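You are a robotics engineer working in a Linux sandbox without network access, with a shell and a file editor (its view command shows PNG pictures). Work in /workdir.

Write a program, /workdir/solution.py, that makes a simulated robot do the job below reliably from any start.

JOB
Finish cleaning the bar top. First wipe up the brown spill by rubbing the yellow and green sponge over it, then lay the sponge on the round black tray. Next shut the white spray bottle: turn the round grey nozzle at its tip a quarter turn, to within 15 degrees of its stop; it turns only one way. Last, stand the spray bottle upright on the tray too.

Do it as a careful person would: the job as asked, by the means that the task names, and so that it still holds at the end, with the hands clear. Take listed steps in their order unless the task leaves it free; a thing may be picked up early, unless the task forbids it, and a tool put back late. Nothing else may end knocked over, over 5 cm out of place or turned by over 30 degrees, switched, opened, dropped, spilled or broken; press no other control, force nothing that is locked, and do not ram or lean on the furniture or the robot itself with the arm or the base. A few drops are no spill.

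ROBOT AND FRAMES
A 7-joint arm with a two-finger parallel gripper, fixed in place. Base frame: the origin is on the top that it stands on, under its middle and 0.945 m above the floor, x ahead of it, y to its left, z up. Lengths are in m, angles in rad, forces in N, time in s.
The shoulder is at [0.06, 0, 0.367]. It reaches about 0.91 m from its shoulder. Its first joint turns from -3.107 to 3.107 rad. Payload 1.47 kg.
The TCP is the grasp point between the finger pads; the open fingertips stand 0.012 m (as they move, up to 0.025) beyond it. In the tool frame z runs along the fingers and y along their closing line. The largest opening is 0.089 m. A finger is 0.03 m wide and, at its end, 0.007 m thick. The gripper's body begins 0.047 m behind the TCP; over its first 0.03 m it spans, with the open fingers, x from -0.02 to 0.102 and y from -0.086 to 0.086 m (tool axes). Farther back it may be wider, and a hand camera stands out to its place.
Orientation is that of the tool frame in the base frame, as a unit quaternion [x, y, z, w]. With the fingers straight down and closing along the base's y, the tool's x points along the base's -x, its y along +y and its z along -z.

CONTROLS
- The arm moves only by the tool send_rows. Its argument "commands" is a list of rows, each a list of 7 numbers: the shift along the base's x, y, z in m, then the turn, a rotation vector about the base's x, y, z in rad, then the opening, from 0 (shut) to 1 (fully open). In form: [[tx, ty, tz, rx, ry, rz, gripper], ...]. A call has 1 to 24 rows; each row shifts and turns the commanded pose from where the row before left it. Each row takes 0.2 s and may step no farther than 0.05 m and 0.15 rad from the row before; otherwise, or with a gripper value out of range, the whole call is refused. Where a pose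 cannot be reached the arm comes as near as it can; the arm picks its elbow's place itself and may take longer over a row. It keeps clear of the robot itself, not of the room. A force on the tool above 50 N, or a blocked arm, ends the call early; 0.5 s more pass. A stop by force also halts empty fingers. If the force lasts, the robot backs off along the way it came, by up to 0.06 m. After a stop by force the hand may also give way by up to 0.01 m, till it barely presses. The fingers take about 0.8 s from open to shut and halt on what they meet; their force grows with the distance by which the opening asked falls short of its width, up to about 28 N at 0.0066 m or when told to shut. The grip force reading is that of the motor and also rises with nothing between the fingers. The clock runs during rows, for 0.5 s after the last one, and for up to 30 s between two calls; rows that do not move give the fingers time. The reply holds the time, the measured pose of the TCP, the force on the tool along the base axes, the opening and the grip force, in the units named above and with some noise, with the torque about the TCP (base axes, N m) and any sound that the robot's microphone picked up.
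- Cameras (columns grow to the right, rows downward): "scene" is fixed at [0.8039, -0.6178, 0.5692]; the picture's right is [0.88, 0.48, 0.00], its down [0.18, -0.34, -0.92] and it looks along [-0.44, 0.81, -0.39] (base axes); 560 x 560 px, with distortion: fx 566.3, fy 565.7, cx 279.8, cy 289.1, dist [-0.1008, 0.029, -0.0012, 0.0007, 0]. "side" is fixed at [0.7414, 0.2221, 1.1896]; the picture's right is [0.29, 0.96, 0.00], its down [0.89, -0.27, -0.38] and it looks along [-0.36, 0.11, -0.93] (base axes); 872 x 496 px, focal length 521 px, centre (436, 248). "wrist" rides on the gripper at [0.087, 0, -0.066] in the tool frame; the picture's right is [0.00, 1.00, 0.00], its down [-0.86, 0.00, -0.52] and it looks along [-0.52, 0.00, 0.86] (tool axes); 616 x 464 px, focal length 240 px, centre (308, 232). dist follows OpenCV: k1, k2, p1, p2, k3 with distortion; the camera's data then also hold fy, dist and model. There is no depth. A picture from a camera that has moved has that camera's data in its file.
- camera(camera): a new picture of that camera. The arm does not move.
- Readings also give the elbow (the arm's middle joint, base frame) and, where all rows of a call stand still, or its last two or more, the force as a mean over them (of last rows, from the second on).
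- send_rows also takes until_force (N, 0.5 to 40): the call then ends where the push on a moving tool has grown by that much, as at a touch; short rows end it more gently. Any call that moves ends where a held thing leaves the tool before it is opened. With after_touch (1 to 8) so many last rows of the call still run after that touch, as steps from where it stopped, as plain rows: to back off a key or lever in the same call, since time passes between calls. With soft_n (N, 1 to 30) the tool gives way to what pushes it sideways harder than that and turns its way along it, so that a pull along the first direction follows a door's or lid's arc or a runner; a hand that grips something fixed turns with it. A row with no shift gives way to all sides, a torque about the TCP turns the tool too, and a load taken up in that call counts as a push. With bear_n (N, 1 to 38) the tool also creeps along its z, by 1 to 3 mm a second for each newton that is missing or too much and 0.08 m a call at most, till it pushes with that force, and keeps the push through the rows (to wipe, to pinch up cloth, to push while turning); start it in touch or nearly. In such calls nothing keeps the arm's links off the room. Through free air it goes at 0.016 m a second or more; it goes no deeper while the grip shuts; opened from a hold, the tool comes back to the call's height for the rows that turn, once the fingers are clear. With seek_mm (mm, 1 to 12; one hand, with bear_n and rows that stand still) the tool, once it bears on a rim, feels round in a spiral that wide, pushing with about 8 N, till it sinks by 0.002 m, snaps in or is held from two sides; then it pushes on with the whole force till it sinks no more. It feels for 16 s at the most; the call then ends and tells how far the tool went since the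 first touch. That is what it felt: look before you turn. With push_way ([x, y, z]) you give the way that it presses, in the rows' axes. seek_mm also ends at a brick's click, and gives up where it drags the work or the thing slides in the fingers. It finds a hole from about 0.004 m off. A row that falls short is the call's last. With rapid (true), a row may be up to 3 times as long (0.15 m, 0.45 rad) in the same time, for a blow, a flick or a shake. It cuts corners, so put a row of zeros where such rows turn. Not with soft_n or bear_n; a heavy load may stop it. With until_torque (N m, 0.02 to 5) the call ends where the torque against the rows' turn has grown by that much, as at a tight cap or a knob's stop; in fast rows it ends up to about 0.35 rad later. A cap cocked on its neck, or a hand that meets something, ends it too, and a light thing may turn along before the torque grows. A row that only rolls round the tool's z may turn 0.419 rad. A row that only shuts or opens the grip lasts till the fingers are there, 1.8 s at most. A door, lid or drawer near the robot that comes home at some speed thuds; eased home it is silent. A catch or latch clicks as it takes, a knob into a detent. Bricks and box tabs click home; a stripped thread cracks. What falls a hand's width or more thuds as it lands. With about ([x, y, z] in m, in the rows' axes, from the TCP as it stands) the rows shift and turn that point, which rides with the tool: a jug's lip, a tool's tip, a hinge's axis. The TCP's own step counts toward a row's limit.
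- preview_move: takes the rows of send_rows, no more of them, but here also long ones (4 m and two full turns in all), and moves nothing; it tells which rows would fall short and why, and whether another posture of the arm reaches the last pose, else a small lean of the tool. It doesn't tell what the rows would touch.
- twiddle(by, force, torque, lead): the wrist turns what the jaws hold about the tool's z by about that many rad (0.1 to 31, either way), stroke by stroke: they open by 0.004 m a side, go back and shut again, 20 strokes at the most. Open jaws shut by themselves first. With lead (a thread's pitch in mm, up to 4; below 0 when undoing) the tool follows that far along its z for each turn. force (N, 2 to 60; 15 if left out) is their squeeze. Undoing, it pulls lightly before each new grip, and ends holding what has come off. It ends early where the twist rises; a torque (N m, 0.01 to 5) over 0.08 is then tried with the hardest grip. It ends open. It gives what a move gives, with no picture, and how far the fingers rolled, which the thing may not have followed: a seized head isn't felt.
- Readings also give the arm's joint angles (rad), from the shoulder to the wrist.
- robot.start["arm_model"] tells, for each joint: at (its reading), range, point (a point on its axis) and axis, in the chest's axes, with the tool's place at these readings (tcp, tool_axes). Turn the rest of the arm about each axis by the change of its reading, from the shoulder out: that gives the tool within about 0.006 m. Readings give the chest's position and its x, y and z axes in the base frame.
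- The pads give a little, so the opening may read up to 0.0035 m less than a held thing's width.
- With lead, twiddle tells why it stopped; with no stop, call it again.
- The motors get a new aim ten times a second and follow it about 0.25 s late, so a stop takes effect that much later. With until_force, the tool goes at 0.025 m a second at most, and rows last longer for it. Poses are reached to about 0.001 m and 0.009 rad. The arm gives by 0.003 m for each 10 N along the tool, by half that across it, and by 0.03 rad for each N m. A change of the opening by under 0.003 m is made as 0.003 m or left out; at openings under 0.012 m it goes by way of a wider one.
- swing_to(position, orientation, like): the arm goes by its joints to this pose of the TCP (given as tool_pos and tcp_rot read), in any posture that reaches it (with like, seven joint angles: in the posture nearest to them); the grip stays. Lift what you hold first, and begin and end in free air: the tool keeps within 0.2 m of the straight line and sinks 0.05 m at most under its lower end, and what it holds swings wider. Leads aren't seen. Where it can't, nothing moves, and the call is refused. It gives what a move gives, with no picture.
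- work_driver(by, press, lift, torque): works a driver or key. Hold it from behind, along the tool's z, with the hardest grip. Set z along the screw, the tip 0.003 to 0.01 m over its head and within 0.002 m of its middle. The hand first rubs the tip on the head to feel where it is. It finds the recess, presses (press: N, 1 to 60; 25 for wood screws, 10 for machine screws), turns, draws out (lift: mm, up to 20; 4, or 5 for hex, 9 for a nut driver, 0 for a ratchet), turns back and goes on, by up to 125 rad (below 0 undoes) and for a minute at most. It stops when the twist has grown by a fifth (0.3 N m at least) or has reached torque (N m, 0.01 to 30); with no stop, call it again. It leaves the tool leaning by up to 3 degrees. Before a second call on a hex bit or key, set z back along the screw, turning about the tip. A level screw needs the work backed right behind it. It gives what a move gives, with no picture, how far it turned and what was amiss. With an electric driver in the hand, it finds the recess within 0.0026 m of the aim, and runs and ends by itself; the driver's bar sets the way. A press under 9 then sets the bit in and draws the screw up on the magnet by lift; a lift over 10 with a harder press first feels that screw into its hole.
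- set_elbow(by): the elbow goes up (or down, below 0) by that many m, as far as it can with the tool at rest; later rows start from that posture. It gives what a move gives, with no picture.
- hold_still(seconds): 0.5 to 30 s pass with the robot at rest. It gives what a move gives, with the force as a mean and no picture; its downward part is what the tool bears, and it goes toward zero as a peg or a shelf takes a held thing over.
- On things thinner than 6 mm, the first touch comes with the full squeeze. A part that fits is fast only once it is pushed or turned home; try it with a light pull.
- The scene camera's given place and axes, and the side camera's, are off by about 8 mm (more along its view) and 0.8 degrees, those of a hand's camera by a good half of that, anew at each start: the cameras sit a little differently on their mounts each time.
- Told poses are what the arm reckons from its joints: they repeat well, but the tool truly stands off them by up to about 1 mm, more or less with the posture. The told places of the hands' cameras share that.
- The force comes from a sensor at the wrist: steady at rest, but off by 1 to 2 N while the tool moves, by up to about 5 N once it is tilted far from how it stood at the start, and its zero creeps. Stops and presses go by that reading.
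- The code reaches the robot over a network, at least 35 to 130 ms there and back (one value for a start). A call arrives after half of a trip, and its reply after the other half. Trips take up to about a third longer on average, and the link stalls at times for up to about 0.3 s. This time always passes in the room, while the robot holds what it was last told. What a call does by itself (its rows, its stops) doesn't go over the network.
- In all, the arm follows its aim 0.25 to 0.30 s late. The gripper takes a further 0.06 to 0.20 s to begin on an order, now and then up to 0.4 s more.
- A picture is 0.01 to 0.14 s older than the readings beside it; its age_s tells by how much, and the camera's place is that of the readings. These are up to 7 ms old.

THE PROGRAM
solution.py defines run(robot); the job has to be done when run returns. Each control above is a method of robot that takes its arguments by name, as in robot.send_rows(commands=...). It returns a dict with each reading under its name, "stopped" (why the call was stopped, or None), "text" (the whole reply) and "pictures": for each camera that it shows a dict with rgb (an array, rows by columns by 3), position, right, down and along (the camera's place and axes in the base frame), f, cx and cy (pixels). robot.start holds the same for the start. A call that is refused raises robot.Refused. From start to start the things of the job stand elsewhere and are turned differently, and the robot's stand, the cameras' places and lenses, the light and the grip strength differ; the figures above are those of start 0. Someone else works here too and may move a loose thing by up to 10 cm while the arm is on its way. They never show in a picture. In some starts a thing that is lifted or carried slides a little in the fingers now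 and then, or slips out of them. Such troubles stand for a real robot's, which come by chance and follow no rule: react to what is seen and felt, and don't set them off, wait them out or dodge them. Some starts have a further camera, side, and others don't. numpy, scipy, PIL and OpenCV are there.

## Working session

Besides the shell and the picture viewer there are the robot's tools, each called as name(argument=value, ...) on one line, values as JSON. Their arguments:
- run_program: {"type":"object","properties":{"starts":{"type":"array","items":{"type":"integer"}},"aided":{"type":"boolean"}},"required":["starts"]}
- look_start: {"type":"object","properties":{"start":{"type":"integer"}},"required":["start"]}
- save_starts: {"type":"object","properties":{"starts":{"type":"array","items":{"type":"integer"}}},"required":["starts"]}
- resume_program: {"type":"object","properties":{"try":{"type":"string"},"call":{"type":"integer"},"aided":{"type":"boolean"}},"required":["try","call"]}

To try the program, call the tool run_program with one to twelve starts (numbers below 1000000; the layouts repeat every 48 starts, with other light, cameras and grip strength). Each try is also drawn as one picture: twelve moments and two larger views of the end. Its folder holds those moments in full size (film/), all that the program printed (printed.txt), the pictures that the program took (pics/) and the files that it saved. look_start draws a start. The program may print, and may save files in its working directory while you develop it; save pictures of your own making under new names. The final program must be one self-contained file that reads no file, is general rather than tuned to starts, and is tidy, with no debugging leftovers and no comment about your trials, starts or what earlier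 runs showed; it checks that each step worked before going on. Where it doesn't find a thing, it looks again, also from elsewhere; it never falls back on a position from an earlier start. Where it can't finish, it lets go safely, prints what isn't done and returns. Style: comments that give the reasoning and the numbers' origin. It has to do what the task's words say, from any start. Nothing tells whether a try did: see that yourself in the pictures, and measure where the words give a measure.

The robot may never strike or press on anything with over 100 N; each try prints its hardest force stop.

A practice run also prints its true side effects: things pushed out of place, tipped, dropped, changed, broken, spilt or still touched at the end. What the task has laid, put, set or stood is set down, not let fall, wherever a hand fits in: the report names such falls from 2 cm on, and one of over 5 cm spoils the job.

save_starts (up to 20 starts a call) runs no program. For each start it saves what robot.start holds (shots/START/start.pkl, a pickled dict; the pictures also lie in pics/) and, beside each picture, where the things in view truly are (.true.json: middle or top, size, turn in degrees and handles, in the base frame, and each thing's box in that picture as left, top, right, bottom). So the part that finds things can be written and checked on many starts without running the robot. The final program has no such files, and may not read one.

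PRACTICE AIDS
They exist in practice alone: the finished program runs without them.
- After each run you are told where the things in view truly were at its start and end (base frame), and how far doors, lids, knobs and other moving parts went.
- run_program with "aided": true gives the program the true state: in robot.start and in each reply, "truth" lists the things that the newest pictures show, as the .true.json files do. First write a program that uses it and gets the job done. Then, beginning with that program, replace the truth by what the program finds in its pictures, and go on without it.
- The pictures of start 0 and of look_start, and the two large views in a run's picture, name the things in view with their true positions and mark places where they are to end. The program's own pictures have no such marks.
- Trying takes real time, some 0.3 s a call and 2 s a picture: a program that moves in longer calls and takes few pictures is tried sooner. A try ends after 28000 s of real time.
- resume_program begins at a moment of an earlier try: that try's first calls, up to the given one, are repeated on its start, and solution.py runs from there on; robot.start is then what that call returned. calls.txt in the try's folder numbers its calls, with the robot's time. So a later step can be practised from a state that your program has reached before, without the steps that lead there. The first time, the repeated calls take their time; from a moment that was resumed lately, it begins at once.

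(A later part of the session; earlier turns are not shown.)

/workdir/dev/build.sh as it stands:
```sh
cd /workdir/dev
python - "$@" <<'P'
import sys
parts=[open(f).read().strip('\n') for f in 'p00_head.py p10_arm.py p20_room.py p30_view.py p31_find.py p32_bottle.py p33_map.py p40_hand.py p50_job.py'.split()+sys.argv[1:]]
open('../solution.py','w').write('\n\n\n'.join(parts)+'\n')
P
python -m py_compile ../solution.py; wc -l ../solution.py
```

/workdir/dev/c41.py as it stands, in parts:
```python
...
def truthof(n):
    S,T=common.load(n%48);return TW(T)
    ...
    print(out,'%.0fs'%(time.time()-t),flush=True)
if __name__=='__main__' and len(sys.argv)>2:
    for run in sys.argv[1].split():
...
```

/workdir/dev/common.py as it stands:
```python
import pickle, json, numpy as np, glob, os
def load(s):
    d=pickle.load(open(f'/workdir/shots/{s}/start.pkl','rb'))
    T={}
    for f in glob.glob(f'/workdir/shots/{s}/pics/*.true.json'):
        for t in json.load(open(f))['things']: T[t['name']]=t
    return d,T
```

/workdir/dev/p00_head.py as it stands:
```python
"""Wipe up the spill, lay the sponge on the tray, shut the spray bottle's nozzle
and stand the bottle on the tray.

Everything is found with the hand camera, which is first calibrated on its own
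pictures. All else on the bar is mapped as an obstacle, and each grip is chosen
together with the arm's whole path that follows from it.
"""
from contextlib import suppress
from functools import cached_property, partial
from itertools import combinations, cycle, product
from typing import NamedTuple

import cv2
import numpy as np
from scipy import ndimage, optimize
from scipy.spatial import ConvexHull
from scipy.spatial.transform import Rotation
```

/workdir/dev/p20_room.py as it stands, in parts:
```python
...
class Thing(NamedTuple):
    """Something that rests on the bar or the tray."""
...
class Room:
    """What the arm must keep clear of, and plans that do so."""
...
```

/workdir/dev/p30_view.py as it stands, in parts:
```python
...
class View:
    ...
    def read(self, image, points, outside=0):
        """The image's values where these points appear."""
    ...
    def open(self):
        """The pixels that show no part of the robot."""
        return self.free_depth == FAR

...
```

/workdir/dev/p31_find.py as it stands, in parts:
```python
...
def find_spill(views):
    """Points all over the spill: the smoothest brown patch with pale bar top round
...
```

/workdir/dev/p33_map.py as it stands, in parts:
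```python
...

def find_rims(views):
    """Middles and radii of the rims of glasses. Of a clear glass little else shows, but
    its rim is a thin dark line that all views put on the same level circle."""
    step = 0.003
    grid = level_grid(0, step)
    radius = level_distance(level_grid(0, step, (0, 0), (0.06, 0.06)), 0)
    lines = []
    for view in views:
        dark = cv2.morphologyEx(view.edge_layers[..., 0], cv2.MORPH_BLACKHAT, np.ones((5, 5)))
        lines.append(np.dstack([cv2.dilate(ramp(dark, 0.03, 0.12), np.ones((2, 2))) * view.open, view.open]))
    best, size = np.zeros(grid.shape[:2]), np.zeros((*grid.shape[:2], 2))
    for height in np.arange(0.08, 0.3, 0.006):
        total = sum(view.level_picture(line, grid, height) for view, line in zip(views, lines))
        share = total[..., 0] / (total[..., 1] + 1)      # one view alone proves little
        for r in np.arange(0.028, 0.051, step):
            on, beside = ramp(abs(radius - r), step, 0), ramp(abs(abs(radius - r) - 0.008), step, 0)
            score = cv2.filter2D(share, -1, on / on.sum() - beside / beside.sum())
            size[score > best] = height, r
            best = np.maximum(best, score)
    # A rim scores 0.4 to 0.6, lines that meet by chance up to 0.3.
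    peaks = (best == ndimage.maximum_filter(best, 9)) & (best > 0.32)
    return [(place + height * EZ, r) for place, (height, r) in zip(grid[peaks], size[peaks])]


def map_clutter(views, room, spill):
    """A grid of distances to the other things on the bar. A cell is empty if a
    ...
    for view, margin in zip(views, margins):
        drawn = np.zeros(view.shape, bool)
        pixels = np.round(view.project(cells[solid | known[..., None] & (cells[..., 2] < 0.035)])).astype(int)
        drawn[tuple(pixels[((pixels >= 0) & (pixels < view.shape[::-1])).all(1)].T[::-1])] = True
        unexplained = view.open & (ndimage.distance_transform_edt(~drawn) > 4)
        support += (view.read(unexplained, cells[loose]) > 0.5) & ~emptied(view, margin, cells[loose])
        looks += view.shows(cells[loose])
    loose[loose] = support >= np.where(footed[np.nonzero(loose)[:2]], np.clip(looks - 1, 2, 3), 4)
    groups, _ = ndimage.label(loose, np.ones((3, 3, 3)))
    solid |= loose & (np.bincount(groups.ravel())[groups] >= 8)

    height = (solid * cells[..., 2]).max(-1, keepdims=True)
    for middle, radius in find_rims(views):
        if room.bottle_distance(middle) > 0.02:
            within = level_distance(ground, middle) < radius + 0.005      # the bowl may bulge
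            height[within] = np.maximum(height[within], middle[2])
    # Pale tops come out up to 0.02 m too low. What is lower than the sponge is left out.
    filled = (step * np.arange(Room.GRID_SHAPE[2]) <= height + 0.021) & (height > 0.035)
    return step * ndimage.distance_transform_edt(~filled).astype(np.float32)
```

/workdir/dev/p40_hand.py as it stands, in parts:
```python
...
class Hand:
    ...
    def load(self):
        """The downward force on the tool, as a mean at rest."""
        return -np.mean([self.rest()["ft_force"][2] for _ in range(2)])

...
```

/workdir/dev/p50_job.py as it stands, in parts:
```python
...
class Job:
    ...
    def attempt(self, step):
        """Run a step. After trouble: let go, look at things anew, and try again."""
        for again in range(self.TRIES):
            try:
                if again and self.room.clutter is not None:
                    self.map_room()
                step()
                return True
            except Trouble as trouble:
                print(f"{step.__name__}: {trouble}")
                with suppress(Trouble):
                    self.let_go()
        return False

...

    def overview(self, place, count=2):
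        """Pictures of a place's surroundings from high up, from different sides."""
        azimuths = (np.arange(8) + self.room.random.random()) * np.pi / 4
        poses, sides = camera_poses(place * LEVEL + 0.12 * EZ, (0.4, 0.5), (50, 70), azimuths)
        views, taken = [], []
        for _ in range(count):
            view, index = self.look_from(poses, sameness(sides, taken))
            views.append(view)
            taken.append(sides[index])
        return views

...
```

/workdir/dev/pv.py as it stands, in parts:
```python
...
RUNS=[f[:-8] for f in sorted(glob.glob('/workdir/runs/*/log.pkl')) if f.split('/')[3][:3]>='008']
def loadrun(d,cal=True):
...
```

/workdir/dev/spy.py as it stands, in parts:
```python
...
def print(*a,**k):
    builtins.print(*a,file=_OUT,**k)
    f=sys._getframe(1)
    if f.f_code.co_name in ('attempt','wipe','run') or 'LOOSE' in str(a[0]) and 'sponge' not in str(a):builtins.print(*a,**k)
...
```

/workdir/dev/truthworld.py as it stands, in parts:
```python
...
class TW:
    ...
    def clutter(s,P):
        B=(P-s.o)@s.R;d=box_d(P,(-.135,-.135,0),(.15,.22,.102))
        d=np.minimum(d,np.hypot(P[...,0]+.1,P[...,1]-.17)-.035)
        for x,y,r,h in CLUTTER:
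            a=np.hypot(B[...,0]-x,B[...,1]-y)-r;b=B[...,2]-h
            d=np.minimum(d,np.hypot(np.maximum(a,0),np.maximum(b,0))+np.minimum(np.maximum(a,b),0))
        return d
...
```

View /workdir/dev/v.png

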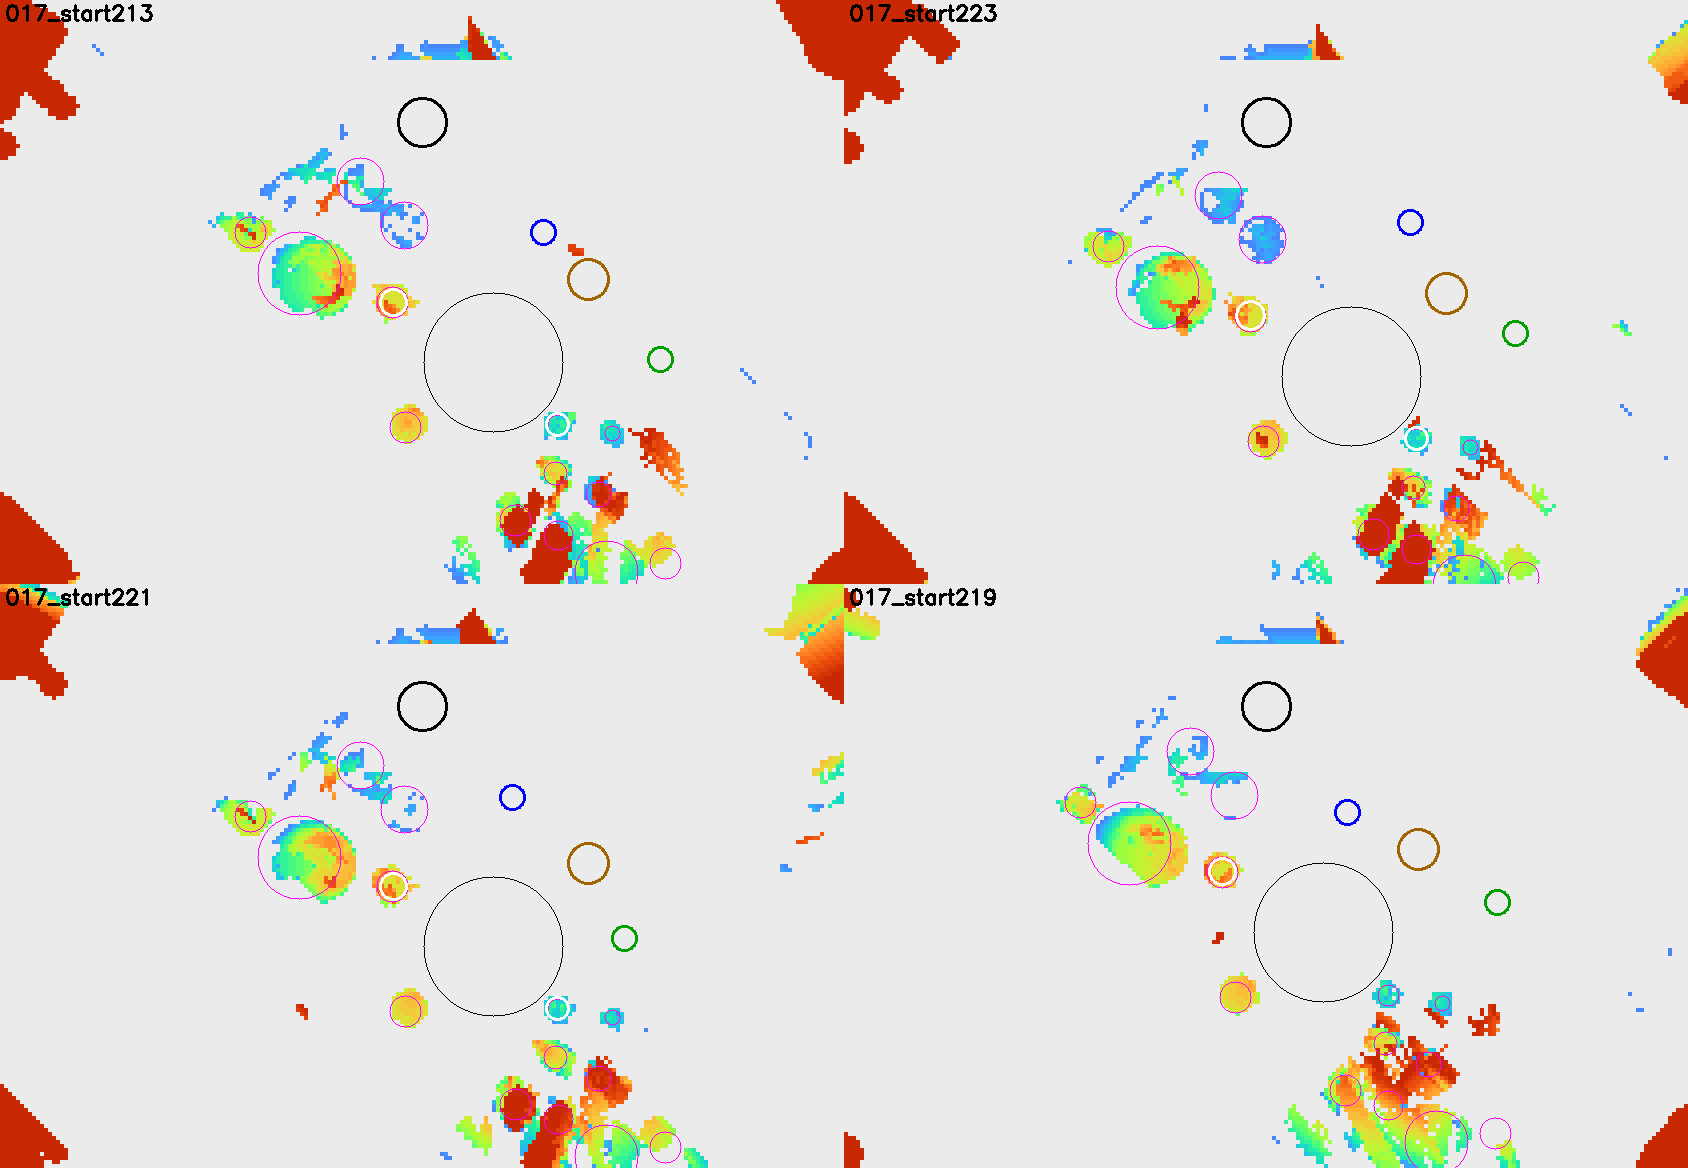

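```bash
cd /workdir/dev; cat > c46.py <<'E'
exec(open('c41.py').read().split("if __name__")[0])
src=open('p33_map.py').read()
src=src.replace("    solid |= loose & (np.bincount(groups.ravel())[groups] >= 8)\n","    return solid,loose,groups,footed,cells\n")
exec(src)
for run in RUNS[int(sys.argv[1])::2]:
    run=run.split('/')[-1]
    try:A,M,V=loadrun(run)
    except Exception as e:continue
    n=int(run.split('start')[1]);W=truthof(n)
    vs=[v for v in V if 'survey' in v.who or 'map_room' in v.who]
    k=[i for i,v in enumerate(V) if 'overview' in v.who]
    if not k:vs=V[:10]
    else:vs=V[k[0]-10:k[0]+4]
    R=Room(A);R.tray=Thing(W.o);R.bottle=Thing(W.b,W.by);R.sponge=Thing(W.s,W.sy);spl=find_spill(vs[:10])
    solid,loose,groups,footed,cells=map_clutter(vs,R,spl)
    out=[]
    sizes=np.bincount(groups.ravel())
    for g in np.nonzero(sizes[1:]>=8)[0]+1:
        m=groups==g;P=cells[m];d=W.clutter(P)
        c=P.mean(0);B=(c-W.o)@W.R
        if np.linalg.norm(c[:2])>.95 or P[:,2].max()<.1:continue
        glass=np.hypot(B[0]-.285,B[1]-.07)<.06
        if glass or (np.median(d)>.04 and B[1]<.15 and B[0]<.45):out.append('%s(%.2f,%.2f z%.2f-%.2f n%d f%.1f)'%('GLASS' if glass else '',*B[:2],P[:,2].min(),P[:,2].max(),len(P),footed[np.nonzero(m)[:2]].mean()))
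    rim=[m for m,r in find_rims(vs) if np.hypot(*(((m-W.o)@W.R)[:2]-[.285,.07]))<.02]
    print(run[-8:],'rim' if rim else 'NORIM',' '.join(out),flush=True)
E
OMP_NUM_THREADS=1 python c46.py 0 > o0.txt 2>&1 & OMP_NUM_THREADS=1 python c46.py 1 > o1.txt 2>&1; wait; cat o0.txt o1.txt
```

```text
8_start0 rim (0.10,-0.34 z0.32-0.34 n8 f0.0) GLASS(0.29,0.07 z0.05-0.28 n294 f1.0) GLASS(0.33,0.09 z0.27-0.32 n14 f1.0) GLASS(0.31,0.07 z0.12-0.15 n9 f1.0)
8_start2 rim GLASS(0.29,0.08 z0.00-0.31 n370 f1.0)
_start52 rim (-0.48,0.12 z0.26-0.31 n18 f0.9)
_start54 rim (0.05,-0.35 z0.29-0.33 n16 f0.0) GLASS(0.29,0.08 z0.00-0.32 n405 f1.0) (-0.21,-0.05 z0.16-0.21 n19 f1.0)
_start56 rim (0.06,-0.36 z0.29-0.32 n9 f0.0) GLASS(0.29,0.07 z0.07-0.27 n281 f1.0) GLASS(0.31,0.09 z0.27-0.33 n19 f1.0)
_start61 rim GLASS(0.29,0.08 z0.01-0.33 n283 f1.0) GLASS(0.26,0.04 z0.07-0.17 n30 f1.0) GLASS(0.28,0.07 z0.26-0.28 n10 f1.0)
_start67 rim (0.08,-0.29 z0.31-0.33 n8 f0.0) GLASS(0.29,0.08 z0.05-0.32 n332 f1.0) GLASS(0.32,0.08 z0.11-0.16 n14 f1.0)
_start83 rim GLASS(0.29,0.07 z0.05-0.25 n324 f0.9)
start100 rim (-0.55,0.05 z0.22-0.25 n10 f0.0) (-0.44,0.07 z0.32-0.34 n8 f1.0) (-0.48,0.13 z0.24-0.27 n9 f1.0) GLASS(0.24,0.04 z0.15-0.21 n18 f1.0) GLASS(0.26,0.07 z0.32-0.34 n11 f1.0)
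start110 rim (0.44,0.14 z0.24-0.31 n132 f1.0) GLASS(0.28,0.07 z0.12-0.25 n198 f1.0) GLASS(0.33,0.09 z0.26-0.32 n20 f0.5) GLASS(0.31,0.07 z0.11-0.15 n15 f1.0) GLASS(0.28,0.09 z0.26-0.30 n23 f1.0) GLASS(0.28,0.03 z0.06-0.10 n11 f1.0) (-0.26,-0.05 z0.34-0.35 n8 f1.0)
start148 rim (-0.59,-0.68 z0.29-0.34 n16 f1.0) (-0.57,0.03 z0.15-0.20 n15 f0.0) (-0.46,0.07 z0.29-0.33 n16 f1.0) GLASS(0.24,0.04 z0.16-0.23 n16 f0.9) GLASS(0.26,0.09 z0.10-0.16 n18 f1.0)
start201 rim (-0.41,-0.01 z0.32-0.35 n9 f1.0) (-0.27,0.04 z0.29-0.34 n18 f1.0) GLASS(0.29,0.07 z0.17-0.29 n142 f1.0) GLASS(0.34,0.07 z0.31-0.33 n10 f1.0)
start203 rim (0.26,-0.17 z0.33-0.35 n9 f0.0) GLASS(0.30,0.09 z0.26-0.32 n50 f1.0) GLASS(0.29,0.07 z0.11-0.25 n182 f1.0)
start208 rim GLASS(0.30,0.08 z0.13-0.33 n263 f1.0)
start211 rim GLASS(0.30,0.07 z0.19-0.30 n138 f0.4)
start214 rim GLASS(0.30,0.08 z0.13-0.31 n267 f1.0) GLASS(0.32,0.07 z0.11-0.15 n11 f1.0) GLASS(0.27,0.03 z0.06-0.11 n10 f1.0)
start216 rim GLASS(0.29,0.08 z0.08-0.32 n245 f1.0)
start219 rim GLASS(0.30,0.07 z0.16-0.32 n236 f1.0) (-0.35,-0.05 z0.31-0.35 n21 f1.0) (-0.27,0.05 z0.30-0.35 n31 f1.0)
start221 rim GLASS(0.29,0.08 z0.14-0.31 n228 f1.0)
start223 rim GLASS(0.29,0.08 z0.13-0.32 n228 f1.0) GLASS(0.32,0.07 z0.11-0.16 n11 f1.0) GLASS(0.28,0.03 z0.06-0.11 n18 f1.0) (-0.19,-0.03 z0.32-0.35 n10 f1.0)
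8_start1 rim GLASS(0.29,0.08 z0.14-0.32 n209 f1.0) GLASS(0.28,0.03 z0.06-0.11 n18 f1.0) GLASS(0.31,0.08 z0.11-0.14 n8 f1.0)
8_start3 rim (0.45,0.10 z0.18-0.31 n91 f1.0) (0.40,0.14 z0.20-0.35 n86 f1.0) GLASS(0.33,0.09 z0.34-0.35 n10 f1.0) GLASS(0.29,0.06 z0.10-0.30 n171 f1.0) GLASS(0.30,0.09 z0.28-0.32 n10 f1.0) (-0.37,-0.12 z0.31-0.34 n12 f1.0)
_start53 rim (-0.54,0.11 z0.09-0.19 n20 f1.0) (-0.49,-1.16 z0.20-0.25 n13 f1.0) (-0.34,0.06 z0.24-0.34 n33 f1.0) (-0.31,-0.11 z0.27-0.31 n10 f0.9) GLASS(0.28,0.04 z0.08-0.13 n10 f1.0) GLASS(0.29,0.02 z0.29-0.32 n9 f1.0)
_start55 rim (-0.53,0.09 z0.31-0.33 n10 f0.5)
_start57 rim (-0.67,-0.41 z0.11-0.16 n26 f1.0) (-0.58,0.07 z0.21-0.25 n8 f0.0) (-0.23,-0.19 z0.31-0.34 n10 f0.0) GLASS(0.29,0.07 z0.15-0.31 n232 f1.0) GLASS(0.31,0.12 z0.21-0.31 n36 f1.0)
_start64 rim GLASS(0.29,0.08 z0.11-0.31 n189 f0.9) GLASS(0.28,0.03 z0.07-0.11 n13 f1.0) GLASS(0.26,0.05 z0.13-0.16 n13 f1.0)
_start70 rim GLASS(0.30,0.08 z0.08-0.32 n328 f0.9) GLASS(0.28,0.04 z0.09-0.17 n20 f1.0)
_start86 rim (0.04,-0.37 z0.27-0.30 n9 f0.0) GLASS(0.29,0.07 z0.09-0.32 n266 f1.0) GLASS(0.31,0.07 z0.11-0.15 n13 f1.0)
start105 rim (-0.53,-0.69 z0.07-0.10 n9 f1.0) (-0.53,-0.70 z0.12-0.28 n17 f1.0) (-0.67,0.04 z0.30-0.35 n21 f1.0) (-0.73,0.12 z0.22-0.35 n31 f1.0) (-0.51,0.10 z0.28-0.31 n10 f1.0) (-0.40,0.08 z0.20-0.25 n18 f1.0) (-0.39,0.09 z0.11-0.18 n28 f1.0) (-0.30,0.07 z0.29-0.35 n67 f1.0) GLASS(0.29,0.06 z0.17-0.28 n126 f1.0) GLASS(0.32,0.06 z0.33-0.35 n11 f1.0) GLASS(0.29,0.08 z0.27-0.29 n11 f1.0)
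start113 rim (0.12,-0.32 z0.32-0.35 n10 f0.0) (0.43,0.12 z0.27-0.29 n8 f1.0) GLASS(0.29,0.07 z0.09-0.29 n323 f1.0)
start200 rim GLASS(0.31,0.07 z0.18-0.34 n218 f0.9) GLASS(0.28,0.06 z0.00-0.12 n44 f1.0) GLASS(0.28,0.03 z0.14-0.18 n10 f1.0) GLASS(0.31,0.08 z0.11-0.17 n16 f1.0) GLASS(0.28,0.08 z0.26-0.30 n12 f1.0) (-0.31,-0.06 z0.29-0.32 n12 f0.8)
start202 rim (0.44,0.05 z0.32-0.35 n8 f0.4) GLASS(0.30,0.07 z0.18-0.30 n179 f0.9) GLASS(0.27,0.09 z0.04-0.15 n19 f1.0) (-0.36,-0.06 z0.28-0.35 n26 f1.0) (-0.26,0.06 z0.33-0.35 n8 f1.0) (-0.31,0.15 z0.31-0.35 n14 f1.0)
start205 rim GLASS(0.29,0.08 z0.07-0.31 n303 f1.0)
start212 rim GLASS(0.30,0.08 z0.14-0.32 n255 f0.9)
start213 rim (0.05,-0.35 z0.32-0.34 n10 f0.0) GLASS(0.29,0.08 z0.13-0.32 n214 f1.0)
start215 rim (-0.73,0.05 z0.27-0.33 n9 f1.0) (-0.20,-0.22 z0.32-0.35 n11 f0.0) (-0.45,0.09 z0.20-0.27 n17 f1.0) (-0.46,0.11 z0.20-0.23 n8 f1.0) (-0.41,0.09 z0.30-0.35 n21 f1.0) (0.22,-0.11 z0.29-0.35 n15 f1.0) (0.37,-0.01 z0.34-0.35 n14 f1.0) GLASS(0.25,0.10 z0.31-0.33 n13 f1.0) GLASS(0.33,0.06 z0.30-0.31 n8 f1.0) GLASS(0.32,0.10 z0.05-0.14 n34 f0.9)
start217 rim (0.40,0.12 z0.26-0.29 n13 f1.0) GLASS(0.29,0.08 z0.12-0.32 n310 f1.0)
start220 rim (0.11,-1.04 z0.11-0.15 n33 f1.0) GLASS(0.29,0.07 z0.05-0.30 n385 f1.0) GLASS(0.32,0.10 z0.30-0.33 n10 f1.0)
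start222 rim (-0.44,-0.67 z0.28-0.32 n18 f1.0) (-0.66,-0.16 z0.11-0.28 n192 f1.0) (-0.65,0.09 z0.31-0.35 n23 f1.0) (-0.64,0.13 z0.11-0.19 n24 f1.0) (-0.52,0.13 z0.29-0.34 n9 f1.0) (-0.30,0.02 z0.30-0.33 n13 f0.9) (0.27,-0.09 z0.30-0.35 n12 f0.4) GLASS(0.29,0.07 z0.08-0.25 n194 f1.0) GLASS(0.32,0.05 z0.26-0.28 n9 f1.0) GLASS(0.33,0.09 z0.27-0.35 n123 f1.0) (0.40,0.07 z0.20-0.25 n31 f0.0) (0.35,0.14 z0.23-0.24 n12 f0.0)
```

```bash
cd /workdir/dev; python - <<'E'
s=open('p33_map.py').read()
old='''    groups, _ = ndimage.label(loose, np.ones((3, 3, 3)))
    solid |= loose & (np.bincount(groups.ravel())[groups] >= 8)
'''
new='''    # Rays that cross by chance leave a few cells; high up, near the camera, some dozens.
    loose &= group_sizes(loose) >= 8
    solid |= loose & ((group_sizes(loose | solid) >= 40) | (cells[..., 2] < 0.2))
'''
assert old in s
s=s.replace(old,new)
s=s.replace('''def find_rims(views):''','''def group_sizes(mask):
    """For each marked cell, how many hang together with it."""
    groups, _ = ndimage.label(mask, np.ones((3, 3, 3)))
    return np.bincount(groups.ravel())[groups]


def find_rims(views):''')
open('p33_map.py','w').write(s)
E
OMP_NUM_THREADS=1 python c45.py "017_start213 017_start223 017_start221 017_start219 017_start215 017_start222"; cd ..; grep -n "like\|posture\|see_tray" runs/017_start223/spy.txt | cut -c1-260 | head -50
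```

```text
137:129 look_from<overview<see_tray swing_to t 233.4 [0.5203, 0.1722, 0.5143] F [-0.4, -0.3, -0.7] M [0.06, -0.09, -0.01] gap 0.042 0.0 dq 0.163  
138:    like [-0.557  1.467  2.507  1.661 -1.438  2.161 -0.81 ] got [-1.002  1.012  2.142  1.707 -0.923  1.63  -0.991]
139:130 look_from<overview<see_tray swing_to t 234.5 [0.5202, 0.1725, 0.5143] F [-0.4, -0.2, -0.8] M [0.06, -0.09, -0.01] gap 0.042 0.0 dq 0.162  
140:    like [-0.557  1.467  2.507  1.661 -1.438  2.161 -0.81 ] got [-1.     1.014  2.142  1.707 -0.925  1.63  -0.991]
141:131 look_from<overview<see_tray swing_to t 235.6 [0.5202, 0.1725, 0.5143] F [-0.4, -0.3, -0.8] M [0.06, -0.08, -0.01] gap 0.042 0.0 dq 0.162  
142:    like [-0.557  1.467  2.507  1.661 -1.438  2.161 -0.81 ] got [-1.     1.014  2.142  1.707 -0.925  1.63  -0.991]
143:132 look_from<overview<see_tray swing_to t 236.7 [0.5202, 0.1725, 0.5143] F [-0.5, -0.2, -0.8] M [0.06, -0.09, -0.01] gap 0.042 0.1 dq 0.162  
144:    like [-0.557  1.467  2.507  1.661 -1.438  2.161 -0.81 ] got [-1.     1.014  2.142  1.707 -0.925  1.63  -0.991]
145:stand_bottle: the arm does not take the planned posture
161:145 look_from<overview<see_tray swing_to t 268.8 [0.678, -0.0167, 0.337] F [-1.1, 0.0, -0.7] M [0.06, -0.06, -0.14] gap 0.042 0.1 dq 0.007  
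162:147 look_from<overview<see_tray PIC 31 rss 452 peak 484
164:148 look_from<overview<see_tray swing_to t 272.8 [0.6621, 0.1291, 0.3533] F [-1.0, 0.0, -0.4] M [0.02, -0.1, -0.06] gap 0.042 0.1 dq 0.007  
165:149 look_from<overview<see_tray swing_to t 274.4 [0.6186, 0.253, 0.4308] F [-0.2, 0.3, -0.4] M [-0.02, -0.02, 0.0] gap 0.042 0.0 dq 0.002  
166:151 look_from<overview<see_tray PIC 32 rss 452 peak 484
220:196 look_from<overview<see_tray swing_to t 368.0 [0.6429, 0.0509, 0.389] F [-1.1, -0.2, -0.6] M [0.07, -0.11, -0.11] gap 0.0585 0.1 dq 0.001  
221:198 look_from<overview<see_tray PIC 36 rss 454 peak 484
223:199 look_from<overview<see_tray swing_to t 372.6 [0.6031, 0.2445, 0.4302] F [0.0, -0.2, -0.2] M [0.03, -0.02, 0.0] gap 0.0585 0.0 dq 0.001  
224:201 look_from<overview<see_tray PIC 37 rss 454 peak 484
```

View /workdir/dev/v.png

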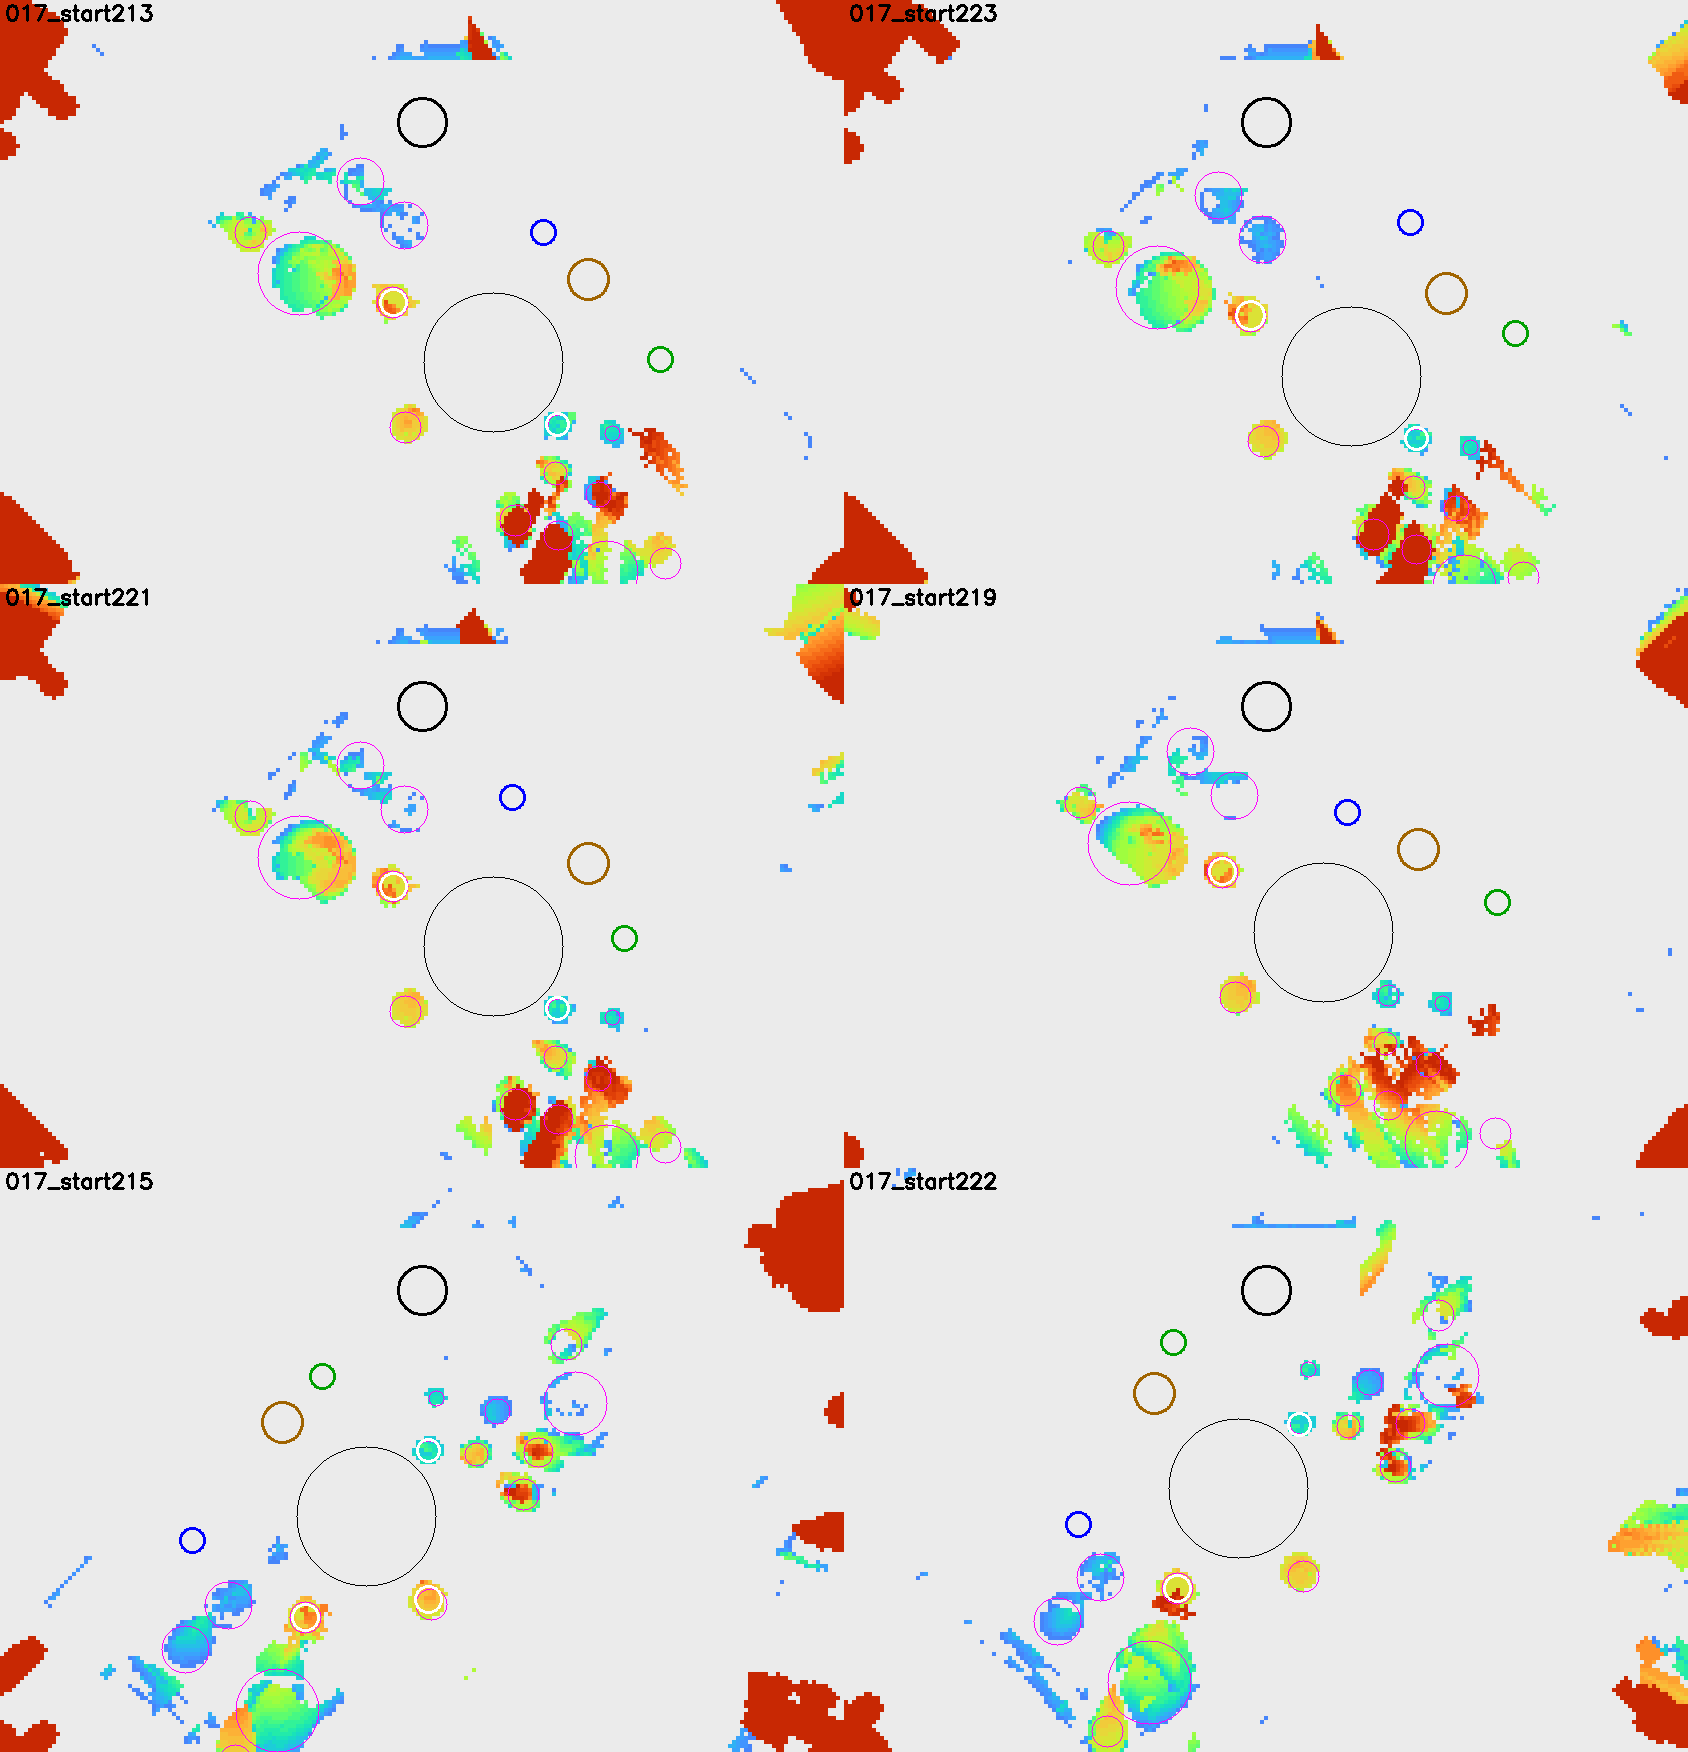

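```bash
cd /workdir; grep -h -B1 "^    like" runs/01[4-7]*/spy.txt | grep -v "^--" | sed -e 's/F \[.*dq/dq/' | cut -c1-150 | head -70; python -c "
import pickle;d=pickle.load(open('shots/0/start.pkl','rb'));print(d['arm_model']['range'])"; sed -n 128,137p runs/017_start223/spy.txt | cut -c1-200; cat runs/01[4-7]*/spy.txt | grep -c swing_to
```

```text
39 look_from<overview<map_room swing_to t 50.8 [0.351, 0.3306, 0.5165] dq 0.32  
    like [ 1.364 -0.06  -0.404  1.558 -0.184  1.684  0.683] got [ 1.044 -0.052 -0.096  1.555 -0.169  1.684  0.668]
40 look_from<overview<map_room swing_to t 52.8 [0.3174, 0.3568, 0.5156] dq 0.32  
    like [ 1.428 -0.06  -0.322  1.573 -0.267  1.686  0.677] got [ 1.103 -0.059 -0.014  1.578 -0.25   1.676  0.663]
129 look_from<overview<see_tray swing_to t 233.4 [0.5203, 0.1722, 0.5143] dq 0.163  
    like [-0.557  1.467  2.507  1.661 -1.438  2.161 -0.81 ] got [-1.002  1.012  2.142  1.707 -0.923  1.63  -0.991]
130 look_from<overview<see_tray swing_to t 234.5 [0.5202, 0.1725, 0.5143] dq 0.162  
    like [-0.557  1.467  2.507  1.661 -1.438  2.161 -0.81 ] got [-1.     1.014  2.142  1.707 -0.925  1.63  -0.991]
131 look_from<overview<see_tray swing_to t 235.6 [0.5202, 0.1725, 0.5143] dq 0.162  
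    like [-0.557  1.467  2.507  1.661 -1.438  2.161 -0.81 ] got [-1.     1.014  2.142  1.707 -0.925  1.63  -0.991]
132 look_from<overview<see_tray swing_to t 236.7 [0.5202, 0.1725, 0.5143] dq 0.162  
    like [-0.557  1.467  2.507  1.661 -1.438  2.161 -0.81 ] got [-1.     1.014  2.142  1.707 -0.925  1.63  -0.991]
[[-3.05433, 3.05433], [-2.02458, 2.05949], [-3.05433, 3.05433], [-0.05236, 3.15905], [-3.05433, 3.05433], [-1.65806, 3.10669], [-3.05433, 3.05433]]
124 look_from<study_bottle<read_nozzle PIC 25 rss 389 peak 464
    find_bottle (array([0.25 , 0.361, 0.   ]), 313.1, 'flat')
    plan look_from 360 (333, 0.055, array([ 0.16 ,  1.522,  2.319,  2.204, -1.398,  2.332, -1.06 ])) 1.2s
125 look_from<study_bottle<read_nozzle swing_to t 225.8 [0.2671, 0.3568, 0.3338] F [0.3, 0.2, -0.3] M [-0.02, 0.0, -0.02] gap 0.042 0.0 dq 0.024  
126 look_from<study_bottle<read_nozzle swing_to t 227.9 [0.1906, 0.3701, 0.3853] F [0.0, -0.6, -0.8] M [0.09, -0.05, 0.02] gap 0.042 0.1 dq 0.026  
128 look_from<study_bottle<read_nozzle PIC 26 rss 389 peak 464
    find_bottle (array([0.25 , 0.361, 0.   ]), 312.2, 'flat')
    nozzle_scores (2, 2.16)
    plan look_from 192 (166, 0.055, array([-0.557,  1.467,  2.507,  1.661, -1.438,  2.161, -0.81 ])) 0.3s
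129 look_from<overview<see_tray swing_to t 233.4 [0.5203, 0.1722, 0.5143] F [-0.4, -0.3, -0.7] M [0.06, -0.09, -0.01] gap 0.042 0.0 dq 0.163  
1203
```

```bash
cd /workdir/dev; sed -i "/print('LIMITS'/d" spy.py; sh build.sh spy.py; cat brief.py
```

```text
2060 ../solution.py
# compact digest of a spy log: perception failures, matches, plan clearances, early stops, force changes
import sys,re,ast
import numpy as np
for d in sys.argv[1:]:
    out=[];F0=None;prev=None
    for l in open(f'/workdir/runs/{d}/spy.txt'):
        l=l.rstrip();w=l.split()
        if not w: continue
        if w[0].startswith('find_'):
            if w[1]=='None':out.append(w[0][5:]+':NONE@'+str(prev))
        elif w[0]=='match':out.append('m'+w[1])
        elif w[0]=='nozzle_scores':out.append('noz'+w[1][1:]+w[2][:-1])
        elif w[0]=='spill_remains':out.append('left%s seen%.2f'%(w[1][1:],float(re.findall(r'\d+\.?\d*',w[2].replace('float64',''))[0])))
        elif w[0]=='plan':
            if w[1] not in('look_from','look_past_sponge'):out.append(w[1][:6]+':'+(w[4].strip(',') if len(w)>4 and w[3]!='None' else 'None'))
            elif w[3]=='None':out.append(w[1]+':None')
        elif w[0].isdigit():
            prev=w[0]
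            m=re.search(r'F (\[.*?\]) M (\[.*?\]) gap (\S+) (\S+)(.*)',l)
            if not m: continue
            F=np.array(ast.literal_eval(m[1]));who=w[1].split('<')[0];rest=m[5].strip()
            if w[2]=='swing_to':
                if float(rest.split()[1])>.022 or len(rest)>9:out.append(f'[{w[0]} swing {rest[:90]}]')
                F0=F;continue
            if who in('stand_bottle','leave_neck','turn_nozzle') and w[2]=='send_rows' and F0 is not None:
                dF=F-F0
                if np.linalg.norm(dF[:2])>1.0 or (who!='stand_bottle' and abs(dF[2])>1.2):out.append(f'[{w[0]} {who[:5]} dF {np.round(dF,1).tolist()} g{m[3]}]')
            if rest and 'as much as was' not in rest:out.append(f'[{w[0]} {who} {rest[:110]}]')
            elif rest and who not in('lower','wipe','press_and_draw'):out.append(f'[{w[0]} {who} {rest[:40]}]')
        elif w[0]=='END':out.append('peak'+w[-1])
        elif w[0] not in('TRUTH','LIMITS','like') and 'The spill is' not in l:out.append('\n!! '+l[:160]+'\n')
    print('==',d,' '.join(out))
```

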